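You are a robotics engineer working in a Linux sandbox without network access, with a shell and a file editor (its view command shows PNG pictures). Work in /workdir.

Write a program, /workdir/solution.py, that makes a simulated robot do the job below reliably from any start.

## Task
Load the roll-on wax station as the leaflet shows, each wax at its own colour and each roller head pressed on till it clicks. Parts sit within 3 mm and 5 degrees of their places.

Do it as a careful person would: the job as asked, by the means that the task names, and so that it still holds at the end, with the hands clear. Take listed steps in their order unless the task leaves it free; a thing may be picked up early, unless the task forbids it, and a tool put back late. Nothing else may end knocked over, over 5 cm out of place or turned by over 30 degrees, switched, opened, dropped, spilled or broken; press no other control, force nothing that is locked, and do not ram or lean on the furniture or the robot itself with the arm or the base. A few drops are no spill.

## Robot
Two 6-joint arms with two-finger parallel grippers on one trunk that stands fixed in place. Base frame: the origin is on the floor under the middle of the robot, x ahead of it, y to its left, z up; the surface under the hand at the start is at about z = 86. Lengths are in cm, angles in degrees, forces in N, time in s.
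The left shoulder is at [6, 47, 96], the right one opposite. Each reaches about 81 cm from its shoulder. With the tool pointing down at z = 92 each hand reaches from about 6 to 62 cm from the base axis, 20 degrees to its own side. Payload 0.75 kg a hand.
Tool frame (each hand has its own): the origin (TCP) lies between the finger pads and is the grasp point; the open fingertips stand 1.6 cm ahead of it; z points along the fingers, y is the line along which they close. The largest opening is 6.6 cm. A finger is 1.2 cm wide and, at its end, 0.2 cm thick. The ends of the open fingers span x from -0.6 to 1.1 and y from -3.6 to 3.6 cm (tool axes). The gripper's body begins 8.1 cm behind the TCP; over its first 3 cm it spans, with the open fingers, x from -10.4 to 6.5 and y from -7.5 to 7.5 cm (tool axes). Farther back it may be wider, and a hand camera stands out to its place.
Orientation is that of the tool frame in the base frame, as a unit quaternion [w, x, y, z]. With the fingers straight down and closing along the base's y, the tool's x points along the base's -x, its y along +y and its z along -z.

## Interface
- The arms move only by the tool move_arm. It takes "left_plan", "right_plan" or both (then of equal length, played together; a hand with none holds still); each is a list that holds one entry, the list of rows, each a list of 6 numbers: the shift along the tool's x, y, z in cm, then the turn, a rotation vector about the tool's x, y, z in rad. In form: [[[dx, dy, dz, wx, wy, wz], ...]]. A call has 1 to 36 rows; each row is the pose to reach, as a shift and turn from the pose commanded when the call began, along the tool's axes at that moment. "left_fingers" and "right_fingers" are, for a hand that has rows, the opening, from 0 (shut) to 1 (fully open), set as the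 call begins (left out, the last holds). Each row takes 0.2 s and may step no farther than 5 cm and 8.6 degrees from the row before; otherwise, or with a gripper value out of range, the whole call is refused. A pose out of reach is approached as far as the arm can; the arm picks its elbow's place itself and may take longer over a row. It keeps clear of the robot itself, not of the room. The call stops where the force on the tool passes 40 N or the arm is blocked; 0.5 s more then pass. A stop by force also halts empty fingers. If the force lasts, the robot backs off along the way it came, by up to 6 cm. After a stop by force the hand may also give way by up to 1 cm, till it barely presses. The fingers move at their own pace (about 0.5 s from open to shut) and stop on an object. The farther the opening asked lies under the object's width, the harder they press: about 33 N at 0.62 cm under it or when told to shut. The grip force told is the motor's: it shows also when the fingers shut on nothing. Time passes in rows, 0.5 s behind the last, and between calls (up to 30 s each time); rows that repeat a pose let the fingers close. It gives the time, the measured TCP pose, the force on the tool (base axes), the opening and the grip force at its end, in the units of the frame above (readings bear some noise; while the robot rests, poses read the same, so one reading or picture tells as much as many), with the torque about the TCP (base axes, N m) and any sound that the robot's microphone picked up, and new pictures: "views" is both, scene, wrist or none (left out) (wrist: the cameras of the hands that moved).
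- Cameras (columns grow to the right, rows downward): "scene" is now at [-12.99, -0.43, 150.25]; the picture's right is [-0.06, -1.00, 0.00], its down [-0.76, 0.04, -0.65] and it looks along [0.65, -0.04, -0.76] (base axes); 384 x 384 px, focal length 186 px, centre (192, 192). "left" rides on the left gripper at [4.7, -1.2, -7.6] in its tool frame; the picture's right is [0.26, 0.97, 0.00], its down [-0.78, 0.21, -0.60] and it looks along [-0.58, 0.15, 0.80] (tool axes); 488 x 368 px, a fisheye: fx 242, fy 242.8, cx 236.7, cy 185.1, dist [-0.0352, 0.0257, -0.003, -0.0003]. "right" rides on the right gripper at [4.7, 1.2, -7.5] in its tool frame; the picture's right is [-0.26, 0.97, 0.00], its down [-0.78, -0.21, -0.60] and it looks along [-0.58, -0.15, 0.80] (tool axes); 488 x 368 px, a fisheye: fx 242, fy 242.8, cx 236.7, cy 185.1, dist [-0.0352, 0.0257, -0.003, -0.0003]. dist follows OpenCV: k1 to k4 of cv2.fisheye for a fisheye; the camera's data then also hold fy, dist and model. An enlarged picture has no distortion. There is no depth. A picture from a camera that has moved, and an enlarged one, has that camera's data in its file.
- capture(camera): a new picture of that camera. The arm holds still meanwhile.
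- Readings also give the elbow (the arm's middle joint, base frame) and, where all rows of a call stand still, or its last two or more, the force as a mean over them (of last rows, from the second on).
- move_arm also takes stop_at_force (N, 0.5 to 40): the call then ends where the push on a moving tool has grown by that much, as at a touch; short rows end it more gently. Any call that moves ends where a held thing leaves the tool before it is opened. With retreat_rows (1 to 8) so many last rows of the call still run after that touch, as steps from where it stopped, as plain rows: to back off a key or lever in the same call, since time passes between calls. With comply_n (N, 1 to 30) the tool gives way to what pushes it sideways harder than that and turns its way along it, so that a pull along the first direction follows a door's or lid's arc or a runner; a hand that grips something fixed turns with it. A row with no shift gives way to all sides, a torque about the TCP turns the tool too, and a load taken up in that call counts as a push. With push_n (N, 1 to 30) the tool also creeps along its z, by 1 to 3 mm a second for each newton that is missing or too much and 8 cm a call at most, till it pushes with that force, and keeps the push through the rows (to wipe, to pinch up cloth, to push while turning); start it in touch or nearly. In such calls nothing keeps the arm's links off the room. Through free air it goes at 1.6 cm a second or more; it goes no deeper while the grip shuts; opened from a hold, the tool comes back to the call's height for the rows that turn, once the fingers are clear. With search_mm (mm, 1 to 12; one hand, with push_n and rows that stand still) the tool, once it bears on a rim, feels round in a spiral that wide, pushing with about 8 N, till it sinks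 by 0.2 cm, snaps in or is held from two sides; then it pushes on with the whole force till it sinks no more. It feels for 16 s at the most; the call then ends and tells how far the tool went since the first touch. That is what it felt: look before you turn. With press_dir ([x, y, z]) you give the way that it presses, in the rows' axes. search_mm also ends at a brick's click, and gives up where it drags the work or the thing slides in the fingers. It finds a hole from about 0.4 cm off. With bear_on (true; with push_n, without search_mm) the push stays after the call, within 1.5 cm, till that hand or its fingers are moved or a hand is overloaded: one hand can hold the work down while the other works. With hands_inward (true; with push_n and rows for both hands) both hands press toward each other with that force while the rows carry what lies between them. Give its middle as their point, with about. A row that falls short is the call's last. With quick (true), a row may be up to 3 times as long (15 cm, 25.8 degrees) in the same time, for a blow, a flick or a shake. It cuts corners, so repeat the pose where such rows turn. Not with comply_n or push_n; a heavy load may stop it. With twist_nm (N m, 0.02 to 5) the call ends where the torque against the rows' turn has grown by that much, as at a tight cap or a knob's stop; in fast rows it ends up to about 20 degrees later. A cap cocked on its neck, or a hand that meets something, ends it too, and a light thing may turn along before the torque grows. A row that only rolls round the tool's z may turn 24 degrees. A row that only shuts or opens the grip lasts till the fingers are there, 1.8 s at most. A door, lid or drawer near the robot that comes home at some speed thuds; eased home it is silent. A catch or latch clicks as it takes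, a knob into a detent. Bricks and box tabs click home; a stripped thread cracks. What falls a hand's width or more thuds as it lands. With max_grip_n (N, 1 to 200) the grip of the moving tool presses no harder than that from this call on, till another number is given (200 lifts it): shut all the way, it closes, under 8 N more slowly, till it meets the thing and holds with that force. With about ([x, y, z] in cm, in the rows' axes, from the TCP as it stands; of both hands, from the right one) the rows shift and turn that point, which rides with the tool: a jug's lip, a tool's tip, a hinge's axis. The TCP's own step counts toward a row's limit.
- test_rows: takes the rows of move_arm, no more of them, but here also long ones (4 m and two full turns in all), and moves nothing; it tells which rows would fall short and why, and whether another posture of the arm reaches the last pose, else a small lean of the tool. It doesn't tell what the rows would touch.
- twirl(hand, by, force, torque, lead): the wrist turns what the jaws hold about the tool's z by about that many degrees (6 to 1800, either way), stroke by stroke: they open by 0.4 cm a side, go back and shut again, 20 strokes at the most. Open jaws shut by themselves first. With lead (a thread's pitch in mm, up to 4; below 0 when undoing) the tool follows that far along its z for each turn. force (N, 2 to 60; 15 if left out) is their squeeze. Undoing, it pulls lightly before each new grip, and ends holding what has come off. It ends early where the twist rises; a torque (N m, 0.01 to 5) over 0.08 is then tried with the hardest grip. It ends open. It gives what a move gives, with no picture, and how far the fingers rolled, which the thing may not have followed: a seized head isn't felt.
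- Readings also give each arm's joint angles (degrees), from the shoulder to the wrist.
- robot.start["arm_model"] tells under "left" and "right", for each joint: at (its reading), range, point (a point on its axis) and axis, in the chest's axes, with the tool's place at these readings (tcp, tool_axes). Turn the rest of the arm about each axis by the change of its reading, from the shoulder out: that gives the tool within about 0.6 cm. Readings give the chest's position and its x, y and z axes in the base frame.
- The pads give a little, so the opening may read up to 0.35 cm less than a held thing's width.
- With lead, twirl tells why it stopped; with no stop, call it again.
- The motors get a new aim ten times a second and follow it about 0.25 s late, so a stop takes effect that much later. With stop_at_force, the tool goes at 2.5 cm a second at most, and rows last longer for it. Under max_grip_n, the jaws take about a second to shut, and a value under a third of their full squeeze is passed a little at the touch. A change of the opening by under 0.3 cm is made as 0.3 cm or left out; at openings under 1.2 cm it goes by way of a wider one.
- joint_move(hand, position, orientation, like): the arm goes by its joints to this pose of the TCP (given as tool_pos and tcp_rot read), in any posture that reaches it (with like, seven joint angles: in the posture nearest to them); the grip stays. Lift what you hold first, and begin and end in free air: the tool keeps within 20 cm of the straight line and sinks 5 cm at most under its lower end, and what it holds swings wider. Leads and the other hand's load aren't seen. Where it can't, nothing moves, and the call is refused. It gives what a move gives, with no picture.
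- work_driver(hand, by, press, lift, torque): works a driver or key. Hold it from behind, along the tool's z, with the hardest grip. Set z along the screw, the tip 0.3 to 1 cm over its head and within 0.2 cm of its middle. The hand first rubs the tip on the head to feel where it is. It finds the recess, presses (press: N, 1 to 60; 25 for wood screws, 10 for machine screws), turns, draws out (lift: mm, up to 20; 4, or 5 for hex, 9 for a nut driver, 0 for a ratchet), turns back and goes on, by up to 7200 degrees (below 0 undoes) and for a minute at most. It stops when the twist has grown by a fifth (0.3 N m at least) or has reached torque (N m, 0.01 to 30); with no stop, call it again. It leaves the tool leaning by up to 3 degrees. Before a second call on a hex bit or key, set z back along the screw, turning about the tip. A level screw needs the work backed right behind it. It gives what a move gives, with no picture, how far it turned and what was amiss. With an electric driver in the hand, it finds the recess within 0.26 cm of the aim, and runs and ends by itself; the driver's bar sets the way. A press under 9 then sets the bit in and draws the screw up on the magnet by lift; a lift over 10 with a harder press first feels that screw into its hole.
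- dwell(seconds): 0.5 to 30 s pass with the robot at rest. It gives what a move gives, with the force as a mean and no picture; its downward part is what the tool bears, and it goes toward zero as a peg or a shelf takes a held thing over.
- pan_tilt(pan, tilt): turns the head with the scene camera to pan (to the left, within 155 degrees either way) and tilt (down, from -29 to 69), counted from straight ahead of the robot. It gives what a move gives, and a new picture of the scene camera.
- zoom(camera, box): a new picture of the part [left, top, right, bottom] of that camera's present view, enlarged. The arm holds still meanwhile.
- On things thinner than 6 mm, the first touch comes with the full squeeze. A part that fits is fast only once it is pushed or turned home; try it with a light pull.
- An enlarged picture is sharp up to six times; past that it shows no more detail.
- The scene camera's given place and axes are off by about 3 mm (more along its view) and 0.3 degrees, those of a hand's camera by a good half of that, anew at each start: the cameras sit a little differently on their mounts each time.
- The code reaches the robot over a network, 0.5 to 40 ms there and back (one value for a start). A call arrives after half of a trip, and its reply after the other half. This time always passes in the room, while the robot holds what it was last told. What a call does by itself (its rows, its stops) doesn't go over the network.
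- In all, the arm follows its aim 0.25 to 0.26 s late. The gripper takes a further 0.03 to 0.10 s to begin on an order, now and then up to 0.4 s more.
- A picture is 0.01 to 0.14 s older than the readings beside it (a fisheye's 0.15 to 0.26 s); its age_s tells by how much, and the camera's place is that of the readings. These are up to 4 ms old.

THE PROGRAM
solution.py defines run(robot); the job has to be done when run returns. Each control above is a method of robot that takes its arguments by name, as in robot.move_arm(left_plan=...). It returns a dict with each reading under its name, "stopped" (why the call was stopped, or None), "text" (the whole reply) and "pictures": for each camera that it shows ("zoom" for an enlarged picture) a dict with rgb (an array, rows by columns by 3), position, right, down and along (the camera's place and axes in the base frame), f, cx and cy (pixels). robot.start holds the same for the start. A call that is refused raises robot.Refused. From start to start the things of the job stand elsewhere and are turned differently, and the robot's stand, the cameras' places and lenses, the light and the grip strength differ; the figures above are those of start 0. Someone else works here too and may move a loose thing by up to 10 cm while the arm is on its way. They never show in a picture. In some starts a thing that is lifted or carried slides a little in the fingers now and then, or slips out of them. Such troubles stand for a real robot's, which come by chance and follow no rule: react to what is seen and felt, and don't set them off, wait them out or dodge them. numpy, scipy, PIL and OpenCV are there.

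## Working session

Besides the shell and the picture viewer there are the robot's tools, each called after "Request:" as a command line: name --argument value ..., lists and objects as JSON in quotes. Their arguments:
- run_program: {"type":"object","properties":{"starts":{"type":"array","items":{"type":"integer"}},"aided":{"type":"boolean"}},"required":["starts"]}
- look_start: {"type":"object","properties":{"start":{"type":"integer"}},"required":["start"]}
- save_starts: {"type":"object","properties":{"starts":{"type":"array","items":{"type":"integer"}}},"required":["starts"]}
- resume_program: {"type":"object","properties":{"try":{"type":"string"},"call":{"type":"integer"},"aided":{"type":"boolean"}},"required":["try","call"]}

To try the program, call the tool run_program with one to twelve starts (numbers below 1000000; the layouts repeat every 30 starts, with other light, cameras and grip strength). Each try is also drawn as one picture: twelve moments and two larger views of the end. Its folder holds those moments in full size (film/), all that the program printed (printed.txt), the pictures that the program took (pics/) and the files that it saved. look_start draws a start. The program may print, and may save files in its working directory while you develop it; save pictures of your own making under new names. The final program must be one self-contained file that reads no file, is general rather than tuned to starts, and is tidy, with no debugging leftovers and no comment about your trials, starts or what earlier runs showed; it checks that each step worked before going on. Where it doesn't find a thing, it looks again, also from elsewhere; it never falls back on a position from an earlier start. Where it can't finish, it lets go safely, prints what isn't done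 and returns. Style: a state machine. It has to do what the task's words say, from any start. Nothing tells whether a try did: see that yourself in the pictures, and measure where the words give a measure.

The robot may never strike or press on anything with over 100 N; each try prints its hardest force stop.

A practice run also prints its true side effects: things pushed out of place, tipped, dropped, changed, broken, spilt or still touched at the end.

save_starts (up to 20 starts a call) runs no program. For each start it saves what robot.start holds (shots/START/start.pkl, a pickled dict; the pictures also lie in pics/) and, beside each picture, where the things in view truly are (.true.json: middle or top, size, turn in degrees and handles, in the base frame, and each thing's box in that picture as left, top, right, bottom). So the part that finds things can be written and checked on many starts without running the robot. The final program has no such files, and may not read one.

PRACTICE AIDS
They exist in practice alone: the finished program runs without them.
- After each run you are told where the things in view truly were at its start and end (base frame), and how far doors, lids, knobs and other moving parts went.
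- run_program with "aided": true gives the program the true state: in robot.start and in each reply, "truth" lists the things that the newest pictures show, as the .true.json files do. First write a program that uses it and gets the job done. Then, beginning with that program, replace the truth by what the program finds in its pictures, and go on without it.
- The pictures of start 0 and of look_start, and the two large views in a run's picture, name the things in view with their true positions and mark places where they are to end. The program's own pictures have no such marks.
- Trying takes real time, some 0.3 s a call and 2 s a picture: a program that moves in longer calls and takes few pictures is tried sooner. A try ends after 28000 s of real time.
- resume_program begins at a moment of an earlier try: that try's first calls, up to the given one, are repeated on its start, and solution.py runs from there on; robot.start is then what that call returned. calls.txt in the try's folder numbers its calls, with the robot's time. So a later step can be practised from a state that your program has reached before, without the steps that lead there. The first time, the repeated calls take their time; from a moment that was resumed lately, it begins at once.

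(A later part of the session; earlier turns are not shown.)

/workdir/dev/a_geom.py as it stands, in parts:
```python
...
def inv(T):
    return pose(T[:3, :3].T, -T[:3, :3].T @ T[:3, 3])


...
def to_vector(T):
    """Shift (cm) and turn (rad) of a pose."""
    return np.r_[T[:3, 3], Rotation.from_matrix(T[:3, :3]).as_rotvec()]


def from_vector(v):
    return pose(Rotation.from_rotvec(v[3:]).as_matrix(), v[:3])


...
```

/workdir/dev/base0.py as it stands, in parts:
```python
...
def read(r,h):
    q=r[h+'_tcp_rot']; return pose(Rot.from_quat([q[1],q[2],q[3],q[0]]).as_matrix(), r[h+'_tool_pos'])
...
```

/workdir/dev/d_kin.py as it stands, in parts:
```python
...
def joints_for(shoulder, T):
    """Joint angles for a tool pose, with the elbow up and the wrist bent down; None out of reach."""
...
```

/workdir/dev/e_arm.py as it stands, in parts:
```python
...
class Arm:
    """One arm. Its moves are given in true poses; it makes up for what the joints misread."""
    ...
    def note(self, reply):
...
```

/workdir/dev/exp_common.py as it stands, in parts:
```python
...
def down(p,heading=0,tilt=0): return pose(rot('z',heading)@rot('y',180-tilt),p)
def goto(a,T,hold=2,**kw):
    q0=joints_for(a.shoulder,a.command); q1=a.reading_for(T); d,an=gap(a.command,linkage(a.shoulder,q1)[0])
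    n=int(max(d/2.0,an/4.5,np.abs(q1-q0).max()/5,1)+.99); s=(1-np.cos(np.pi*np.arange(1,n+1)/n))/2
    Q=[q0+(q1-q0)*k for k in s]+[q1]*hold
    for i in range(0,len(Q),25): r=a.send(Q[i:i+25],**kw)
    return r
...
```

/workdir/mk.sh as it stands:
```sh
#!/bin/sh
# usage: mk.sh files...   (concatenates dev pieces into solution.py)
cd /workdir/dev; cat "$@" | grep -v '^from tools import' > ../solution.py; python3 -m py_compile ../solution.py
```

Request:
run_program --starts '[3,5]'

```text
start 3: the program ran to its end; ended at 136 s after 102 calls; force stops 0; side effects: none; picture: runs/008_start3/film.png
truly, at the start (base frame, cm): wax heater dock middle [37.3, 30.7, 87.7], turned -96.0 degrees; cartridge heater middle [43.8, 9.3, 91.3], turned -87.0 degrees; honey wax refill middle [38.5, -8.5, 92.0], turned -90.0 degrees; dust cover middle [34.2, -22.1, 87.7], turned -73.0 degrees; cartridge heater middle [44.4, -0.5, 91.3], turned -87.0 degrees; rose wax refill middle [37.0, 4.5, 92.0], turned -5.0 degrees; dust cover middle [39.5, -20.4, 87.7], turned -87.0 degrees; cartridge heater middle [44.9, -10.3, 91.3], turned -87.0 degrees; azulene wax refill middle [37.9, -0.9, 92.0], turned -87.0 degrees; dust cover middle [45.7, -20.1, 87.7], turned -87.0 degrees; yellow roller head middle [30.9, -3.3, 87.5], turned 102.0 degrees; pink roller head middle [33.1, -13.2, 87.5], turned -143.0 degrees; blue roller head middle [31.2, 8.6, 87.8], turned -87.0 degrees; waxing parts tray middle [38.7, -5.7, 86.4], turned -87.0 degrees; practice pad middle [59.5, -11.0, 87.1], turned -90.0 degrees; palettes drawer middle [45.4, -1.0, 74.2], slid to 0.0 (shut 0.0, open 30.8)
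truly, at the end (base frame, cm): wax heater dock middle [37.3, 30.7, 87.7], turned -96.0 degrees; cartridge heater middle [43.8, 9.3, 91.3], turned -87.0 degrees; honey wax refill middle [38.5, -8.5, 92.0], turned -90.0 degrees; dust cover middle [34.2, -22.1, 87.7], turned -73.0 degrees; cartridge heater middle [44.4, -0.5, 91.3], turned -87.0 degrees; rose wax refill middle [37.0, 4.5, 92.0], turned -5.0 degrees; dust cover middle [39.5, -20.4, 87.7], turned -87.0 degrees; cartridge heater middle [44.9, -10.3, 91.3], turned -87.0 degrees; azulene wax refill middle [37.9, -0.9, 92.0], turned -87.0 degrees; dust cover middle [45.7, -20.1, 87.7], turned -87.0 degrees; yellow roller head middle [30.9, -3.3, 87.5], turned 102.0 degrees; pink roller head middle [33.1, -13.2, 87.5], turned -143.0 degrees; blue roller head middle [31.2, 8.6, 87.8], turned -87.0 degrees; waxing parts tray middle [38.7, -5.7, 86.4], turned -87.0 degrees; open clay mask tub middle [58.0, 32.0, 87.5], turned -90.0 degrees; practice pad middle [59.5, 10.0, 87.1], turned -90.0 degrees
truly, parts that move: palettes drawer slides from 0 (shut) to 308 (open) mm: 0 at the start, 0 to 0 on the way, 0 at the end
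0.36  0.36  0.4   0.4   0.58  0.58  0.58  0.59  0.75] others [ 0.75 -0.08  0.09 -0.13 -0.09  0.12]
joint 1 [ 0.02  0.02 -0.07 -0.07 -0.05 -0.03 -0.01  0.01  0.01  0.03  0.03  0.06  0.08  0.28] others [ 0.    0.28 -0.05 -0.07 -0.08  0.06]
joint 2 [-0.04 -0.06  0.04 -0.04  0.   -0.02  0.02  0.22  0.26  0.25  0.29  0.36  0.4   0.44] others [-0.   -0.04  0.44 -0.04 -0.14  0.01]
joint 3 [-0.12 -0.12 -0.12  0.09  0.07  0.06  0.18  0.18  0.17  0.16  0.16  0.16  0.16  0.56] others [ 0.21  0.   -0.11  0.56  0.08  0.22]
joint 4 [0.02 0.01 0.03 0.03 0.05 0.05 0.52 0.54 0.55 0.42 0.44 0.46 0.46 0.45] others [-0.02 -0.05 -0.09  0.04  0.45 -0.28]
approach lag [-0.26 -0.06 -1.13 -0.25  0.02 -0.11] tip mm [-3.48  4.78 -7.05]
approach lag [-0.34  0.01 -1.24 -0.04 -0.04 -0.04] tip mm [-4.4   4.61 -6.96]
approach lag [-0.21 -0.09 -0.99 -0.17 -0.3  -0.49] tip mm [-4.38  4.49 -6.45]
approach lag [-0.39 -0.04 -1.2  -0.   -0.19 -0.75] tip mm [-4.44  4.91 -7.13]
approach lag [-0.44  0.06 -1.37  0.04 -0.06 -0.22] tip mm [-4.8   5.09 -7.35]
approach lag [-0.35  0.03 -1.07 -0.11 -0.38 -0.63] tip mm [-4.76  5.29 -6.11]
approach lag [-0.18 -0.1  -1.16 -0.15 -0.06 -0.  ] tip mm [-4.55  4.09 -7.39]
approach lag [-0.16 -0.11 -1.07 -0.15 -0.05  0.07] tip mm [-4.19  3.75 -6.95]
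dither lag [-0.14 -0.6  -0.84  0.06  0.17 -0.08] tip mm [-2.38  1.78 -8.56]
dither lag [-0.27 -0.57 -1.    0.19  0.22 -0.16] tip mm [-2.64  2.12 -9.06]
dither lag [-0.03 -0.34 -1.    0.21  0.15 -0.04] tip mm [-3.96  0.89 -7.57]
dither lag [-0.27 -0.53 -0.94  0.22  0.13 -0.6 ] tip mm [-2.62  2.06 -8.47]
dither lag [-0.26 -0.62 -1.04  0.05  0.6  -0.1 ] tip mm [-0.82  2.08 -9.61]
dither lag [-0.2  -0.51 -0.77  0.11  0.12 -0.27] tip mm [-2.1   1.87 -7.52]
dither lag [-0.35 -0.41 -1.18  0.18  0.17 -0.37] tip mm [-3.33  3.09 -9.11]
dither lag [-0.37 -0.58 -0.9   0.19  0.29 -0.48] tip mm [-1.24  2.35 -8.55]
dither16 lag [-0.1  -0.47 -0.98 -0.03 -0.02 -0.  ] tip mm [-3.95  2.65 -8.65]
dither16 lag [-0.28 -0.71 -0.6   0.14 -0.18 -0.31] tip mm [-2.39  2.38 -7.95]
dither16 lag [-0.13 -0.78 -0.4  -0.03 -0.31 -0.11] tip mm [-2.4   2.15 -7.55]
dither16 lag [-0.36 -0.55 -0.8   0.1  -0.11 -0.43] tip mm [-2.59  3.26 -8.02]
dither16 lag [-0.2  -0.92 -0.49  0.25  0.08 -0.07] tip mm [-1.27  0.68 -8.52]
dither16 lag [-0.2  -0.68 -0.5  -0.02  0.12 -0.26] tip mm [-0.57  1.89 -7.29]
dither16 lag [ 0.01 -0.54 -1.    0.05  0.19 -0.18] tip mm [-3.49  1.27 -9.01]
dither16 lag [-0.33 -0.78 -0.94  0.2   0.2  -0.23] tip mm [ -2.17   2.32 -10.08]

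start 5: the program ran to its end; ended at 137 s after 102 calls; force stops 0; side effects: none; picture: runs/008_start5/film.png
truly, at the start (base frame, cm): wax heater dock middle [32.9, 20.7, 87.7], turned -108.0 degrees; cartridge heater middle [38.8, -5.1, 91.3], turned -91.0 degrees; honey wax refill middle [31.8, -24.6, 92.0], turned -91.0 degrees; dust cover middle [25.9, -34.2, 87.7], turned -91.0 degrees; cartridge heater middle [38.5, -14.9, 91.3], turned -91.0 degrees; rose wax refill middle [32.6, -3.2, 92.0], turned 76.0 degrees; dust cover middle [32.1, -34.4, 87.7], turned -91.0 degrees; cartridge heater middle [38.3, -24.7, 91.3], turned -91.0 degrees; azulene wax refill middle [32.0, -14.8, 92.0], turned -91.0 degrees; dust cover middle [38.3, -34.5, 87.7], turned -91.0 degrees; yellow roller head middle [26.3, -17.4, 87.5], turned 54.0 degrees; pink roller head middle [25.7, -24.4, 87.8], turned -91.0 degrees; blue roller head middle [26.7, -1.6, 87.5], turned 165.0 degrees; waxing parts tray middle [32.4, -19.7, 86.4], turned -91.0 degrees; practice pad middle [54.5, 0.0, 87.1], turned -90.0 degrees; open clay mask tub middle [53.0, 22.0, 87.5], turned -90.0 degrees
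truly, at the end (base frame, cm): wax heater dock middle [32.9, 20.7, 87.7], turned -108.0 degrees; cartridge heater middle [38.8, -5.1, 91.3], turned -91.0 degrees; honey wax refill middle [31.8, -24.6, 92.0], turned -91.0 degrees; dust cover middle [25.9, -34.2, 87.7], turned -91.0 degrees; cartridge heater middle [38.5, -14.9, 91.3], turned -91.0 degrees; rose wax refill middle [32.6, -3.2, 92.0], turned 76.0 degrees; dust cover middle [32.1, -34.4, 87.7], turned -91.0 degrees; cartridge heater middle [38.3, -24.7, 91.3], turned -91.0 degrees; azulene wax refill middle [32.0, -14.8, 92.0], turned -91.0 degrees; dust cover middle [38.3, -34.5, 87.7], turned -91.0 degrees; yellow roller head middle [26.3, -17.4, 87.5], turned 54.0 degrees; pink roller head middle [25.7, -24.4, 87.8], turned -91.0 degrees; blue roller head middle [26.7, -1.6, 87.5], turned 165.0 degrees; open clay mask tub middle [53.0, 22.0, 87.5], turned -90.0 degrees; mask bowl middle [59.0, 40.0, 89.1], turned 90.0 degrees; bench scale tare button middle [63.1, 17.6, 87.9], slid to -0.0 (shut 0.0, open 0.2)
truly, parts that move: bench scale tare button slides from 0 (shut) to 2 (open) mm: -0 at the start, -0 to -0 on the way, -0 at the end
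.12 0.09 0.24 0.34 0.34 0.35 0.35 0.5  0.58 0.52 0.73 0.73 0.73] others [ 0.73 -0.04 -0.03 -0.02  0.14 -0.29]
joint 1 [0.   0.   0.   0.   0.   0.   0.03 0.04 0.22 0.22 0.22 0.4  0.4  0.41] others [ 0.05  0.41  0.15 -0.1  -0.14  0.01]
joint 2 [0.01 0.02 0.06 0.13 0.1  0.35 0.38 0.46 0.46 0.34 0.59 0.54 0.66 1.  ] others [-0.19 -0.11  1.   -0.01 -0.3   0.01]
joint 3 [ 0.    0.   -0.01 -0.01  0.1   0.1   0.1   0.1   0.48  0.55  0.55  0.55  0.55  0.55] others [-0.04  0.01 -0.24  0.55  0.01 -0.03]
joint 4 [-0.02  0.05  0.04  0.2   0.19  0.19  0.26  0.26  0.27  0.64  0.63  0.6   0.67  0.84] others [ 0.5   0.01  0.04 -0.    0.84  0.45]
approach lag [-0.26 -0.05 -1.32 -0.29  0.08 -0.15] tip mm [-3.92  5.22 -8.05]
approach lag [-0.33 -0.37 -0.62 -0.02 -0.53 -0.08] tip mm [-3.85  4.15 -6.15]
approach lag [-0.17 -0.22 -0.84 -0.2  -0.26 -0.13] tip mm [-3.79  3.98 -6.45]
approach lag [-0.2   0.   -1.14 -0.15 -0.14 -0.21] tip mm [-4.61  4.34 -6.62]
approach lag [-0.11  0.03 -1.38 -0.23  0.01 -0.22] tip mm [-5.16  4.4  -7.84]
approach lag [-0.3  -0.23 -1.23  0.06 -0.14 -0.53] tip mm [-4.81  4.06 -8.41]
approach lag [-0.21 -0.19 -0.8  -0.07 -0.52 -0.26] tip mm [-4.91  4.1  -6.08]
approach lag [-0.2  -0.15 -1.   -0.12 -0.42 -0.32] tip mm [-5.25  4.42 -6.84]
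dither lag [-0.29 -0.3  -1.24  0.12  0.33 -0.27] tip mm [-3.05  2.84 -8.77]
dither lag [-0.31 -0.59 -0.74  0.11  0.14 -0.06] tip mm [-1.6   2.34 -7.87]
dither lag [-0.15 -0.47 -0.93  0.12  0.18 -0.42] tip mm [-2.64  1.75 -8.17]
dither lag [-0.21 -0.99 -0.72  0.27  0.28 -0.28] tip mm [ -1.29   0.75 -10.16]
dither lag [ 0.11 -0.46 -1.11  0.03  0.38  0.32] tip mm [-3.73  0.71 -9.1 ]
dither lag [-0.6  -0.72 -0.33  0.01 -0.31 -0.71] tip mm [-0.15  4.44 -6.71]
dither lag [-0.19 -0.74 -0.55  0.21  0.05 -0.06] tip mm [-1.72  1.03 -7.71]
dither lag [-0.08 -0.47 -0.68  0.07  0.25  0.05] tip mm [-1.63  0.94 -6.75]
dither16 lag [-0.17 -0.42 -0.98  0.16  0.1   0.07] tip mm [-3.57  1.94 -8.06]
dither16 lag [-0.35 -0.46 -1.37  0.22  0.18 -0.36] tip mm [ -4.22   3.28 -10.45]
dither16 lag [-0.36 -0.63 -0.57  0.08 -0.15 -0.37] tip mm [-1.73  2.98 -7.36]
dither16 lag [-0.44 -0.5  -0.93  0.1  -0.05 -0.45] tip mm [-2.61  3.88 -8.42]
dither16 lag [-0.34 -0.43 -0.61  0.14 -0.05 -0.28] tip mm [-1.69  2.48 -6.13]
dither16 lag [-0.08 -1.03 -0.2  -0.06 -0.15 -0.1 ] tip mm [-0.81  1.26 -8.07]
dither16 lag [-0.15 -0.58 -0.81  0.2   0.33 -0.27] tip mm [-1.61  0.84 -8.03]
dither16 lag [-0.13 -0.39 -1.26 -0.02  0.27 -0.18] tip mm [-3.75  2.8  -9.58]
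```

```bash
cd /workdir/dev; head -22 ../runs/008_start3/printed.txt | cut -c1-400; cat > t9.py <<'EOF'
exec(open('a_geom.py').read()+open('d_kin.py').read())
import pickle
np.set_printoptions(precision=2,suppress=True,linewidth=170)
for s in (3,5):
    log=pickle.load(open(f'../runs/008_start{s}/log.pkl','rb'))
    lag=np.array([l[1]-l[2] for l in log[1:]]); tau=np.array([l[3] for l in log[1:]])
    for j in range(6):
        k=np.polyfit(np.radians(lag[:,j]),tau[:,j],1); print(j,k,np.std(np.polyval(k,np.radians(lag[:,j]))-tau[:,j]).round(2),np.std(tau[:,j]).round(2))
    for tag in ('s0','s1','s4'):
        L=[l for l in log if l[0]==tag]
        print(tag,'pos mm'); print(10*np.array([l[4][:3,3]-L[0][4][:3,3] for l in L]).T)
        print(np.array([np.degrees(to_vector(inv(L[0][4])@l[4])[3:]) for l in L]).T)
EOF
python3 t9.py
```

```text
lag before sync [-0.03 -0.77  0.2   0.15 -0.3   0.33]
time_s: 7.4
left_tool_pos: [38.06, 25.97, 107.45]
left_tcp_rot: [0.115, 0.697, 0.696, -0.126]
left_contact_force: [7.7, -2.6, 5.1]
left_moment: [0.0, 0.24, -0.08]
left_grip_width: 6.6
left_gripper_force: 0.0
left_joint angles: [23.9, -1.1, 0.0, 90.8, 18.4, 83.2, -67.2]
left_elbow: [10.89, 44.81, 126.1]
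right_tool_pos: [27.19, -9.66, 108.25]
right_tcp_rot: [-0.004, -0.002, 1.0, -0.007]
right_contact_force: [-2.3, -2.4, -1.8]
right_moment: [0.13, -0.17, 0.02]
right_grip_width: 6.6
right_gripper_force: 0.1
right_joint angles: [60.4, 15.3, 0.0, 65.5, 0.1, 100.2, 60.2]
right_elbow: [12.7, -35.08, 123.4]
chest position: [0.01, -0.0, 96.0]
chest axes: [[1.0, 0.0, 0.0], [0.0, 1.0, 0.0], [0.0, 0.0, 1.0]]
head pan, tilt: [9.9, 53.0]
lag after [-0.02 -0.75 -0.09  0.04 -0.17 -0.21]
0 [16.96  0.05] 0.36 0.36
1 [9.96 0.26] 0.56 0.56
2 [-291.54   -3.64] 1.28 1.78
3 [11.02  0.03] 0.23 0.23
4 [-151.87    0.16] 0.94 1.05
5 [-1.5  0. ] 0.02 0.02
s0 pos mm
[[0.  0.  0.1 0.5 0.6 1.2 1.2 1.3 1.3 2.  2.  2.  1.9 2.4]
 [0.  0.  0.  0.7 0.8 1.9 1.9 2.1 2.1 2.9 2.9 2.9 3.  3.9]
 [0.  0.1 0.1 0.2 0.2 0.3 0.3 0.3 0.3 0.3 0.3 0.3 0.3 0.3]]
[[ 0.    0.   -0.12 -0.12 -0.12 -0.16 -0.16 -0.16 -0.16 -0.25 -0.25 -0.25 -0.25 -0.28]
 [ 0.    0.   -0.1  -0.1  -0.1  -0.08 -0.08 -0.08 -0.08 -0.18 -0.18 -0.18 -0.18 -0.18]
 [ 0.    0.   -0.23 -0.23 -0.23 -0.46 -0.46 -0.46 -0.46 -0.53 -0.53 -0.53 -0.53 -0.69]]
s1 pos mm
[[ 0.   0.   0.   0.   0.1 -0.2 -0.1  0.   0.   0.1  0.1  0.7  0.8  0.7]
 [ 0.   0.   0.   0.   0.   0.1  0.1  0.1  0.1  0.1  0.1 -0.5 -0.5 -0.6]
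 [ 0.   0.   0.   0.   0.   0.   0.   0.   0.   0.  -0.1 -0.2 -0.3 -1.6]]
[[ 0.    0.   -0.11 -0.11 -0.11  0.    0.    0.    0.    0.    0.   -0.19 -0.19  0.16]
 [ 0.    0.   -0.08 -0.08 -0.08  0.    0.    0.    0.    0.    0.   -0.   -0.    0.  ]
 [ 0.    0.   -0.15 -0.15 -0.15  0.    0.    0.    0.    0.    0.   -0.13 -0.13 -0.03]]
s4 pos mm
[[ 0.   0.   0.   0.   0.   0.  -1.3 -1.2 -1.2 -1.2 -1.2 -1.2 -1.2 -1.3]
 [ 0.  -0.1 -0.1 -0.1 -0.1 -0.1  0.5  0.4  0.5  0.4  0.4  0.4  0.4  0.5]
 [ 0.   0.   0.1  0.1  0.2  0.2  0.2  0.3  0.3  0.3  0.4  0.5  0.5  0.5]]
[[ 0.    0.    0.    0.    0.    0.    0.37  0.37  0.37  0.29  0.29  0.29  0.29  0.29]
 [ 0.    0.    0.    0.    0.    0.    0.24  0.24  0.24  0.16  0.16  0.16  0.16  0.16]
 [ 0.    0.    0.    0.    0.    0.   -0.23 -0.23 -0.23 -0.22 -0.22 -0.22 -0.22 -0.22]]
0 [-9.48 -0.05] 0.35 0.35
1 [1.34 0.12] 0.57 0.57
2 [-150.81   -1.64] 1.58 1.77
3 [-8.5   0.04] 0.23 0.23
4 [-88.77   0.2 ] 0.91 0.98
5 [-1.46  0.  ] 0.02 0.02
s0 pos mm
[[ 0.  -0.1 -0.6  0.3  0.5  0.5  0.5  0.5  1.3  1.3  1.4  1.9  2.   2. ]
 [ 0.   0.1  0.4  1.3  1.9  1.9  2.   2.   2.7  2.7  2.7  3.9  3.9  3.9]
 [ 0.   0.  -0.1  0.   0.1  0.1  0.2  0.2  0.3  0.3  0.4  0.4  0.4  0.4]]
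[[ 0.    0.    0.16 -0.03 -0.05 -0.05 -0.05 -0.05 -0.11 -0.11 -0.22 -0.24 -0.24 -0.24]
 [ 0.    0.    0.16  0.16  0.16  0.16  0.16  0.16  0.15 -0.01  0.07  0.07  0.07  0.07]
 [ 0.    0.   -0.03 -0.16 -0.32 -0.32 -0.32 -0.32 -0.64 -0.64 -0.79 -0.95 -0.95 -0.95]]
s1 pos mm
[[ 0.   0.   0.   0.   0.   0.   0.1  0.1  0.4  0.4  0.4  0.8  0.8  0.8]
 [ 0.   0.   0.   0.   0.   0.   0.  -0.1  0.   0.   0.  -0.2 -0.2 -0.3]
 [ 0.   0.   0.   0.  -0.1 -0.1 -0.3 -0.4 -1.  -1.  -1.1 -2.3 -2.4 -3.3]]
[[ 0.    0.    0.    0.    0.    0.    0.05  0.05  0.21  0.21  0.21  0.37  0.37  0.37]
 [ 0.    0.    0.    0.    0.    0.   -0.08 -0.08  0.08  0.08  0.08  0.08  0.08  0.08]
 [ 0.    0.    0.    0.    0.    0.   -0.17 -0.17 -0.2  -0.2  -0.2  -0.23 -0.23 -0.23]]
s4 pos mm
[[ 0.   0.1  0.2  0.2  0.1  0.1  0.1  0.1  0.6 -0.5 -0.6 -0.6 -1.  -1. ]
 [ 0.   0.4  0.5  2.   2.   2.   2.1  2.1  3.   3.6  3.6  3.6  3.9  3.9]
 [ 0.   0.  -0.1 -0.3 -0.3 -0.3 -0.3 -0.3 -0.6 -0.5 -0.5 -0.5 -0.5 -0.5]]
[[ 0.   -0.03 -0.03  0.1   0.1   0.1   0.2   0.2   0.2   0.52  0.52  0.49  0.49  0.65]
 [ 0.    0.16  0.16  0.16  0.16  0.16  0.09  0.09  0.09  0.18  0.18  0.17  0.33  0.33]
 [ 0.   -0.16 -0.16 -0.35 -0.35 -0.35 -0.28 -0.28 -0.28  0.16  0.16 -0.   -0.01 -0.03]]
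```

```bash
cd /workdir/dev; cat > t9.py <<'EOF'
exec(open('a_geom.py').read()+open('d_kin.py').read())
import pickle
np.set_printoptions(precision=2,suppress=True,linewidth=170)
for s in (5,):
    log=pickle.load(open(f'../runs/008_start{s}/log.pkl','rb'))
    for i,l in enumerate(log):
        if l[0] in('pre','sync','dith','s0','s4','approach') : print(l[0].ljust(8),l[1]-l[2],l[3],10*(l[5][:3,3]-l[4][:3,3]))
EOF
python3 t9.py; sed -n 5,12p ../runs/008_start5/calls.txt | cut -c1-300;  sed -n 66,70p ../runs/008_start5/calls.txt | cut -c1-400
```

```text
pre      [-0.2  -0.63  0.02  0.52 -0.31  0.3 ] [ 0.71  0.08 -3.39 -0.26 -2.19 -0.02] [-0.3  0.6  3.6]
sync     [-0.21 -0.63 -0.07  0.2  -0.27 -0.21] [ 0.33 -0.94 -1.82 -0.28 -0.6  -0.03] [-0.6 -0.5  4.5]
dith     [ 0.16 -0.75 -0.38 -0.18  0.   -0.01] [-0.22  0.59  1.04  0.03  0.24 -0.01] [0.1 0.5 7.3]
s0       [ 0.11 -0.79 -0.35 -0.06 -0.07 -0.12] [-0.21  0.13 -0.39 -0.2  -0.63 -0.02] [0.12 0.54 7.3 ]
s0       [ 0.16 -0.76 -0.38 -0.06 -0.07 -0.13] [ 0.25  0.34 -0.4   0.05 -0.74 -0.01] [0.44 0.77 7.3 ]
s0       [ 0.25 -0.79 -0.34 -0.15 -0.28 -0.05] [-0.32  0.67  2.19  0.19  0.91 -0.01] [1.16 0.81 7.4 ]
s0       [ 0.16 -0.76 -0.35 -0.2  -0.17 -0.05] [-0.27  0.41  0.88  0.01  0.47  0.03] [0.48 0.24 7.3 ]
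s0       [ 0.13 -0.74 -0.36 -0.2  -0.19  0.02] [ 0.26  0.2  -0.38  0.01 -0.38 -0.03] [ 0.49 -0.02  7.2 ]
s0       [ 0.19 -0.74 -0.36 -0.2  -0.19  0.02] [-0.15  0.1   0.   -0.08 -0.06  0.01] [0.71 0.31 7.2 ]
s0       [ 0.23 -0.73 -0.35 -0.2  -0.21  0.01] [-0.02  0.17  0.35  0.04  0.15  0.02] [0.93 0.55 7.1 ]
s0       [ 0.29 -0.73 -0.35 -0.2  -0.21  0.01] [-0.07 -0.27 -0.02 -0.12  0.13 -0.02] [1.15 0.89 7.1 ]
s0       [ 0.21 -0.78 -0.27 -0.21 -0.23  0.2 ] [-0.36  0.5   1.58  0.09  0.71 -0.02] [0.56 0.53 7.  ]
s0       [ 0.19 -0.74 -0.35 -0.05 -0.16  0.1 ] [-0.43  0.34  1.39 -0.01  0.67 -0.04] [0.78 0.86 7.  ]
s0       [ 0.3  -0.71 -0.35 -0.17 -0.1   0.32] [-0.27  0.51  1.47  0.13  0.85  0.01] [0.9 1.2 6.9]
s0       [ 0.16 -0.69 -0.37 -0.16 -0.14  0.29] [-0.54  0.5   1.28 -0.06  0.68 -0.01] [0.61 0.34 6.9 ]
s0       [ 0.21 -0.71 -0.35 -0.16 -0.14  0.28] [-0.5   0.11  0.63 -0.13  0.43  0.02] [0.73 0.68 6.9 ]
s0       [ 0.27 -0.71 -0.35 -0.16 -0.14  0.28] [ 0.12 -0.01  0.75  0.18  0.57  0.02] [0.94 1.01 6.9 ]
dith     [ 0.08 -0.64 -0.55 -0.17  0.03 -0.1 ] [ 0.08 -0.05 -1.45 -0.21 -1.08 -0.  ] [ 0.4 -0.2  7.5]
dith     [-0.23 -0.73 -0.58 -0.04  0.05 -0.12] [0.11 0.91 1.29 0.26 0.15 0.03] [-0.7 -1.5  8.1]
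dith     [-0.11 -0.31 -1.16 -0.06  0.28  0.1 ] [-0.36  1.44  3.32  0.37  1.29 -0.  ] [ 1.5 -1.7  8.6]
dith     [ 0.29 -0.25 -0.89  0.05  0.34  0.13] [ 0.4  -0.35 -1.17 -0.09 -0.53  0.01] [2.2 1.2 6.5]
s4       [ 0.29 -0.25 -0.91  0.05  0.41  0.12] [ 0.26 -0.43 -1.78 -0.23 -1.13  0.03] [2.01 1.28 6.57]
s4       [ 0.3  -0.26 -0.86 -0.11  0.41  0.33] [-0.31 -0.4  -0.66 -0.29 -0.23  0.02] [1.71 0.95 6.54]
s4       [ 0.28 -0.27 -0.87 -0.11  0.48  0.3 ] [ 0.41 -0.58 -2.16 -0.26 -1.19  0.01] [1.42 0.93 6.62]
s4       [ 0.03 -0.23 -0.95 -0.02  0.38  0.23] [-0.33  0.05  0.42  0.03 -0.04 -0.04] [ 1.23 -0.49  6.79]
s4       [ 0.03 -0.21 -0.97 -0.02  0.44  0.23] [-0.08 -0.16  0.14  0.04 -0.11 -0.02] [ 1.14 -0.42  6.76]
s4       [ 0.03 -0.21 -0.97 -0.02  0.5   0.23] [-0.37  0.29  0.74  0.11  0.09  0.03] [ 0.94 -0.34  6.74]
s4       [-0.03 -0.25 -0.95  0.08  0.49  0.08] [-0.04 -0.18 -0.36  0.04 -0.37  0.02] [ 0.75 -0.36  6.71]
s4       [-0.03 -0.25 -0.95  0.08  0.55  0.08] [ 0.31 -0.2  -0.31  0.23 -0.37  0.  ] [ 0.56 -0.28  6.68]
s4       [-0.2  -0.26 -0.99  0.1   0.61 -0.09] [ 0.12 -0.43 -1.19 -0.09 -0.89 -0.04] [-0.13 -1.11  6.96]
s4       [-0.25 -0.24 -0.98  0.15  0.3  -0.57] [ 0.18 -0.05  0.3   0.29 -0.07  0.01] [ 0.77 -1.63  6.83]
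s4       [-0.24 -0.23 -1.    0.15  0.36 -0.57] [-0.24  0.37  0.69  0.14 -0.01  0.  ] [ 0.68 -1.55  6.81]
s4       [-0.24 -0.21 -1.02  0.14  0.45 -0.4 ] [-0.1  -0.04  0.18  0.11 -0.16  0.02] [ 0.49 -1.48  6.78]
s4       [-0.18 -0.16 -1.04 -0.01  0.44 -0.32] [-0.26 -0.27  0.4   0.05  0.1  -0.02] [ 0.7  -1.7   6.75]
s4       [-0.22 -0.25 -0.93  0.05  0.33 -0.33] [-0.27 -0.04  0.14  0.   -0.11 -0.  ] [ 0.5  -1.62  6.73]
approach [-0.26 -0.05 -1.32 -0.29  0.08 -0.15] [-0.39  0.3   2.61  0.38  2.01  0.04] [ 2.2 -3.9  8.1]
approach [-0.33 -0.37 -0.62 -0.02 -0.53 -0.08] [-0.11  0.56  2.22  0.49  1.58  0.03] [ 1.6 -3.1  6.2]
approach [-0.17 -0.22 -0.84 -0.2  -0.26 -0.13] [-0.28  0.89  3.45  0.59  2.16  0.01] [ 2.  -2.8  6.5]
approach [-0.2   0.   -1.14 -0.15 -0.14 -0.21] [-0.44  0.85  3.4   0.47  2.17  0.01] [ 2.88 -3.25  6.67]
approach [-0.11  0.03 -1.38 -0.23  0.01 -0.22] [-0.45  0.71  3.61  0.55  2.45  0.04] [ 3.39 -3.13  7.89]
approach [-0.3  -0.23 -1.23  0.06 -0.14 -0.53] [-0.33  0.71  3.51  0.6   2.37  0.03] [ 2.64 -3.08  8.46]
approach [-0.21 -0.19 -0.8  -0.07 -0.52 -0.26] [-0.64  0.72  3.47  0.45  2.38  0.01] [ 2.81 -2.97  6.13]
approach [-0.2  -0.15 -1.   -0.12 -0.42 -0.32] [-0.31  0.64  3.42  0.59  2.39  0.02] [ 3.15 -3.19  6.9 ]
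5 11.3 s move_arm
6 12.0 s move_arm
7 12.7 s move_arm
8 13.4 s move_arm
9 14.1 s move_arm
10 14.9 s move_arm
11 15.6 s move_arm
12 16.3 s move_arm
66 64.9 s move_arm
67 65.6 s move_arm
68 66.3 s move_arm
69 67.0 s move_arm
70 67.7 s move_arm
```

```bash
cd /workdir/dev; cat > x2.py <<'EOF'
def run(robot):
    a=Arm(robot,'left'); log=[]
    goto(a,down([38,26,108],-90,20))
    def rec(tag): log.append((tag,joints_for(a.shoulder,a.command),a.q,np.r_[a.force,a.reply['left_moment']],a.read,a.command,a.reply['left_elbow'],a.reply['left_joint angles']))
    def raw(rows):
        r=robot.move_arm(left_plan=[rows]); a.command=a.command@from_vector(np.array(rows[-1],float)); a.note(r)
    for k in range(20): raw([[0]*6]); rec('zero')
    for k in range(25): raw([[0,.03,0,0,0,0]]); rec('y')
    for k in range(25): raw([[.03,0,0,0,0,0]]); rec('x')
    for k in range(25): raw([[0,0,.05,0,0,0]]); rec('z')
    for k in range(15): raw([[0,0,-.8,0,0,0]]*2+[[0,0,-.4,0,0,0],[0,0,-.15,0,0,0],[0]*6]); rec('cyc')
    pickle.dump(log,open('log.pkl','wb'))
EOF
cd ..; ./mk.sh a_geom.py b_parts.py c_vision.py d_kin.py e_arm.py dbg.py exp_common.py x2.py
```

```text
(no output)
```

Request:
run_program --starts '[5]'

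```text
start 5: the program ran to its end; ended at 98 s after 112 calls; force stops 0; side effects: none; picture: runs/009_start5/film.png
truly, at the start (base frame, cm): wax heater dock middle [32.9, 20.7, 87.7], turned -108.0 degrees; cartridge heater middle [38.8, -5.1, 91.3], turned -91.0 degrees; honey wax refill middle [31.8, -24.6, 92.0], turned -91.0 degrees; dust cover middle [25.9, -34.2, 87.7], turned -91.0 degrees; cartridge heater middle [38.5, -14.9, 91.3], turned -91.0 degrees; rose wax refill middle [32.6, -3.2, 92.0], turned 76.0 degrees; dust cover middle [32.1, -34.4, 87.7], turned -91.0 degrees; cartridge heater middle [38.3, -24.7, 91.3], turned -91.0 degrees; azulene wax refill middle [32.0, -14.8, 92.0], turned -91.0 degrees; dust cover middle [38.3, -34.5, 87.7], turned -91.0 degrees; yellow roller head middle [26.3, -17.4, 87.5], turned 54.0 degrees; pink roller head middle [25.7, -24.4, 87.8], turned -91.0 degrees; blue roller head middle [26.7, -1.6, 87.5], turned 165.0 degrees; waxing parts tray middle [32.4, -19.7, 86.4], turned -91.0 degrees; practice pad middle [54.5, 0.0, 87.1], turned -90.0 degrees; open clay mask tub middle [53.0, 22.0, 87.5], turned -90.0 degrees
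truly, at the end (base frame, cm): wax heater dock middle [32.9, 20.7, 87.7], turned -108.0 degrees; cartridge heater middle [38.8, -5.1, 91.3], turned -91.0 degrees; honey wax refill middle [31.8, -24.6, 92.0], turned -91.0 degrees; dust cover middle [25.9, -34.2, 87.7], turned -91.0 degrees; cartridge heater middle [38.5, -14.9, 91.3], turned -91.0 degrees; rose wax refill middle [32.6, -3.2, 92.0], turned 76.0 degrees; dust cover middle [32.1, -34.4, 87.7], turned -91.0 degrees; cartridge heater middle [38.3, -24.7, 91.3], turned -91.0 degrees; azulene wax refill middle [32.0, -14.8, 92.0], turned -91.0 degrees; dust cover middle [38.3, -34.5, 87.7], turned -91.0 degrees; yellow roller head middle [26.3, -17.4, 87.5], turned 54.0 degrees; pink roller head middle [25.7, -24.4, 87.8], turned -91.0 degrees; blue roller head middle [26.7, -1.6, 87.5], turned 165.0 degrees; open clay mask tub middle [53.0, 22.0, 87.5], turned -90.0 degrees; mask bowl middle [59.0, 40.0, 89.1], turned 90.0 degrees; bench scale tare button middle [63.1, 17.6, 87.9], slid to -0.0 (shut 0.0, open 0.2)
truly, parts that move: bench scale tare button slides from 0 (shut) to 2 (open) mm: -0 at the start, -0 to -0 on the way, -0 at the end
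```

```bash
cd /workdir/dev; cat > t9.py <<'EOF'
exec(open('a_geom.py').read()+open('d_kin.py').read())
import pickle
np.set_printoptions(precision=1,suppress=True,linewidth=190)
log=pickle.load(open(f'../runs/009_start5/log.pkl','rb'))
for tag in ('zero','y','x','z','cyc'):
    L=[l for l in log if l[0]==tag]
    V=np.array([to_vector(inv(L[0][4])@l[4]) for l in L])
    print(tag,'tool mm'); print(10*V[:,:3].T); print('0.1deg',10*np.degrees(V[:,3:]).T.round(1))
    print('F',np.array([l[3][:3] for l in L]).T)
EOF
python3 t9.py
```

```text
zero tool mm
[[ 0.   0.1  0.1  0.2  0.2  0.2  0.4  0.4  0.4  0.5  0.4  0.4  0.5  0.5  0.5  0.6  0.6  0.6  0.6  0.6]
 [ 0.  -0.1 -0.2 -0.3 -0.3 -0.4 -0.5 -0.5 -0.6 -0.6 -0.7 -0.8 -0.8 -0.8 -0.9 -0.9 -1.  -1.  -1.1 -1.1]
 [ 0.   0.1  0.1  0.   0.   0.   0.2  0.2  0.2  0.1  0.1  0.1  0.   0.   0.  -0.1 -0.1 -0.1 -0.4 -0.5]]
0.1deg [[0. 0. 0. 0. 0. 0. 0. 0. 0. 0. 0. 0. 0. 0. 0. 0. 0. 0. 0. 0.]
 [0. 0. 0. 0. 0. 0. 0. 0. 0. 0. 0. 0. 0. 0. 0. 0. 0. 0. 0. 0.]
 [0. 0. 0. 0. 0. 0. 0. 0. 0. 0. 0. 0. 0. 0. 0. 0. 0. 0. 0. 0.]]
F [[10.2 10.2  9.4  9.3  9.4  9.2  9.4  8.2  8.   7.5  8.1  7.7  7.6  7.6  6.9  6.3  6.   6.2  6.   6. ]
 [-5.  -5.  -5.  -3.9 -4.3 -4.  -4.7 -4.2 -3.4 -4.3 -3.6 -4.3 -3.9 -3.4 -3.1 -3.7 -4.2 -2.8 -3.4 -3.1]
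 [ 3.8  3.   3.   2.1  3.7  2.8  2.5  2.6  1.5  2.2  0.7  1.8  1.4  1.7  1.2  1.3  1.4  1.4  1.4  0.7]]
y tool mm
[[ 0.   0.2  0.2  0.7  0.9  1.4  1.3  1.2  1.   1.   1.3  1.5  0.8  0.6  0.5  0.4  0.4  1.3  0.8  0.7  0.5  0.5  0.4  0.3  0.5]
 [ 0.   0.2  0.2  0.3  0.8  0.7  0.7  0.8  1.   1.1  1.4  1.6  2.   2.7  2.8  2.9  2.9  3.7  4.9  4.9  5.4  5.5  5.6  5.6  6. ]
 [ 0.  -0.2 -0.3 -0.2 -0.7 -0.9 -1.1 -1.2 -1.3 -1.3 -1.6 -2.  -2.7 -2.8 -2.9 -3.1 -3.2 -3.2 -3.1 -3.3 -3.6 -3.6 -3.7 -3.7 -2.4]]
0.1deg [[ 0.  0.  0. -1. -1.  0. -1. -1. -1. -1. -1. -1. -3. -3. -5. -5. -5. -5. -5. -5. -5. -5. -5. -5. -3.]
 [ 0.  0.  0.  1.  1.  0.  1.  1.  1. -1. -0. -0.  0. -2. -2. -2. -2. -2. -2. -2. -2. -2. -2. -2. -2.]
 [ 0.  0.  0.  0.  0.  0.  0.  0.  0.  0.  1.  1.  2.  2.  2.  2.  2.  1.  2.  2.  2.  2.  2.  2.  2.]]
F [[ 4.2 -1.1 -0.1 -1.2 -5.7 -5.  -7.3 -5.5 -6.1 -6.  -5.3 -6.4 -9.1 -9.7 -9.  -8.6 -8.7 -8.7 -9.8 -8.5 -9.7 -8.  -6.5 -5.6 -7.5]
 [-1.4 -1.2 -1.1  0.2  2.   1.2  2.7  1.5  2.1  1.5  1.2  2.4  3.3  3.4  2.8  3.9  3.3  2.7  2.8  2.8  3.5  2.1  1.7  2.7  2.4]
 [ 0.4 -2.3 -1.8 -2.3 -6.  -7.1 -5.2 -5.4 -5.  -5.  -3.4 -5.2 -5.1 -6.1 -6.7 -4.8 -5.9 -4.6 -7.4 -5.9 -6.6 -4.3 -3.1 -3.3 -3.6]]
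x tool mm
[[ 0.  -0.  -0.1 -0.1 -0.3  0.8  0.9  0.9  1.   1.   1.8  2.9  2.9  3.   3.   3.1  3.6  3.6  4.8  4.9  5.   5.2  5.8  6.4  7.2]
 [ 0.  -0.   0.1  0.1  0.4  1.   1.   1.   0.9  0.9  1.4  1.7  1.6  1.6  1.6  1.5  2.   2.   2.1  2.   2.   1.7  2.2  1.8  2.4]
 [ 0.  -0.1 -0.2 -0.2 -0.5 -1.  -0.9 -0.9 -0.7 -0.7 -0.9 -1.1 -1.  -0.9 -0.9 -0.9 -1.  -0.9 -0.8 -0.7 -0.7 -0.4 -0.4 -0.3 -0.3]]
0.1deg [[ 0.  0.  0.  0. -2. -2. -2. -2. -2. -2. -2. -2. -2. -2. -2. -2. -2. -2. -2.  0.  0. -0.  0.  1.  0.]
 [ 0.  0.  0.  0. -0. -0. -0. -0. -0. -0. -0.  1. -0. -0. -0. -0.  0.  0. -0.  0.  0.  0.  0.  1.  0.]
 [ 0.  0.  0.  0.  0.  0.  0.  0.  0.  0.  0.  0.  0.  0.  0.  0. -1. -1.  0.  1.  1. -1.  0.  1.  0.]]
F [[-6.3 -6.1 -5.3 -5.1  0.2  0.4  0.9  4.5  4.6  3.   3.7  6.   2.4  2.2 -0.4  7.8  6.   6.8  7.6  6.8  7.3  7.5  6.1  4.9  5.9]
 [ 2.3  1.6  0.6  1.7 -0.8 -0.7 -0.4 -2.  -3.1 -1.6 -2.3 -2.1 -1.4 -0.2 -0.1 -2.8 -3.7 -3.  -4.1 -3.2 -3.6 -2.8 -2.6 -2.3 -2.9]
 [-4.6 -3.3 -3.5 -4.1  1.   0.5  0.3  4.9  4.5  2.7  2.6  4.8  0.5  2.6 -2.3  4.6  2.1  5.4  3.7  4.3  4.2  4.7  4.7  4.3  5.4]]
z tool mm
[[ 0.   0.1  0.3  0.7  1.   1.   0.1 -0.4 -0.6 -1.  -0.8 -0.5 -0.6 -0.4 -0.4 -0.6 -0.5 -0.5 -0.4 -0.5 -0.   0.  -0.1 -0.  -1.2]
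 [ 0.  -0.1 -0.2 -0.4 -0.1  0.1 -0.6 -1.3 -0.9 -0.3 -0.3 -0.9 -0.8 -0.8 -0.6  0.  -0.1 -0.1 -0.1 -0.1 -0.2 -0.   0.1 -0.  -0.7]
 [ 0.   0.3  0.4  1.2  2.   2.5  2.8  3.1  3.1  3.2  4.3  4.9  4.9  5.1  5.6  5.9  6.1  6.2  6.3  6.4  7.9  8.   8.4  8.5  9. ]]
0.1deg [[ 0.  0.  1.  1.  1. -0.  0.  2.  0. -1. -2.  0. -2. -2. -2. -3. -3. -3. -3. -3. -2. -3. -4. -4. -2.]
 [ 0.  0.  1.  1.  1. -0.  0.  0.  0. -1. -2.  0.  0.  0. -2. -1. -1. -1. -1. -1. -2. -1. -1. -1. -1.]
 [ 0.  1.  1. -0. -0. -2.  1.  1.  0.  0.  0.  0. -1. -1.  0. -0. -0. -0. -0. -0. -1. -1. -1. -1.  2.]]
F [[ 7.3  7.8  7.8  7.9  7.4  7.6  4.   1.   4.6  4.6  6.2  6.5  4.6  4.   6.7  3.9  4.1  2.1  2.5  2.1  5.   2.8  3.7  2.7  4.2]
 [-3.5 -2.6 -1.9 -2.6 -2.4 -1.9 -0.6  0.7 -1.1 -1.4 -1.7 -2.7 -2.3 -1.9 -1.6 -0.5 -1.1  0.1  0.9  0.3 -1.1 -0.9 -0.7 -0.9 -0.9]
 [ 3.7  5.1  5.1  4.5  5.7  5.6  2.   1.5  4.1  4.3  6.   5.2  4.3  4.6  4.3  5.2  5.1  4.4  3.7  3.4  3.7  4.8  5.1  4.7  5.4]]
cyc tool mm
[[ 0.  -1.  -0.  -0.  -0.7 -1.3 -1.1 -0.4 -0.2 -0.6 -0.2 -1.1 -0.1 -0.3 -0.1]
 [ 0.   0.3  0.3  0.8  0.4  0.4  0.6  0.1  0.8  0.1  0.7  0.5  0.1 -0.1 -0.1]
 [ 0.   0.3  1.4  0.5  0.7 -0.1  0.8  0.5  0.2  1.8 -0.   0.6  1.2  1.3  1.5]]
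0.1deg [[ 0. -2. -2. -3. -2. -2. -3. -1. -3. -2. -2. -2. -1. -1. -1.]
 [ 0. -1. -0. -1. -1. -1. -2. -0. -2. -1. -1. -1. -2. -0. -0.]
 [ 0.  1.  0. -0.  1.  3.  3.  1.  1.  1.  1.  3.  1.  1.  1.]]
F [[-0.3  2.5  4.7  3.2  3.7  3.7  3.4  4.   0.3  3.9  2.8  2.2  4.8  4.2  5.7]
 [ 0.1 -0.3  0.1 -0.1  0.4 -0.3  0.  -1.6  0.4 -1.  -0.7 -0.6 -1.  -1.5 -2. ]
 [ 2.4  4.8  4.4  6.3  6.   5.   5.3  5.3  2.9  4.3  5.4  4.7  5.1  3.7  5.1]]
```

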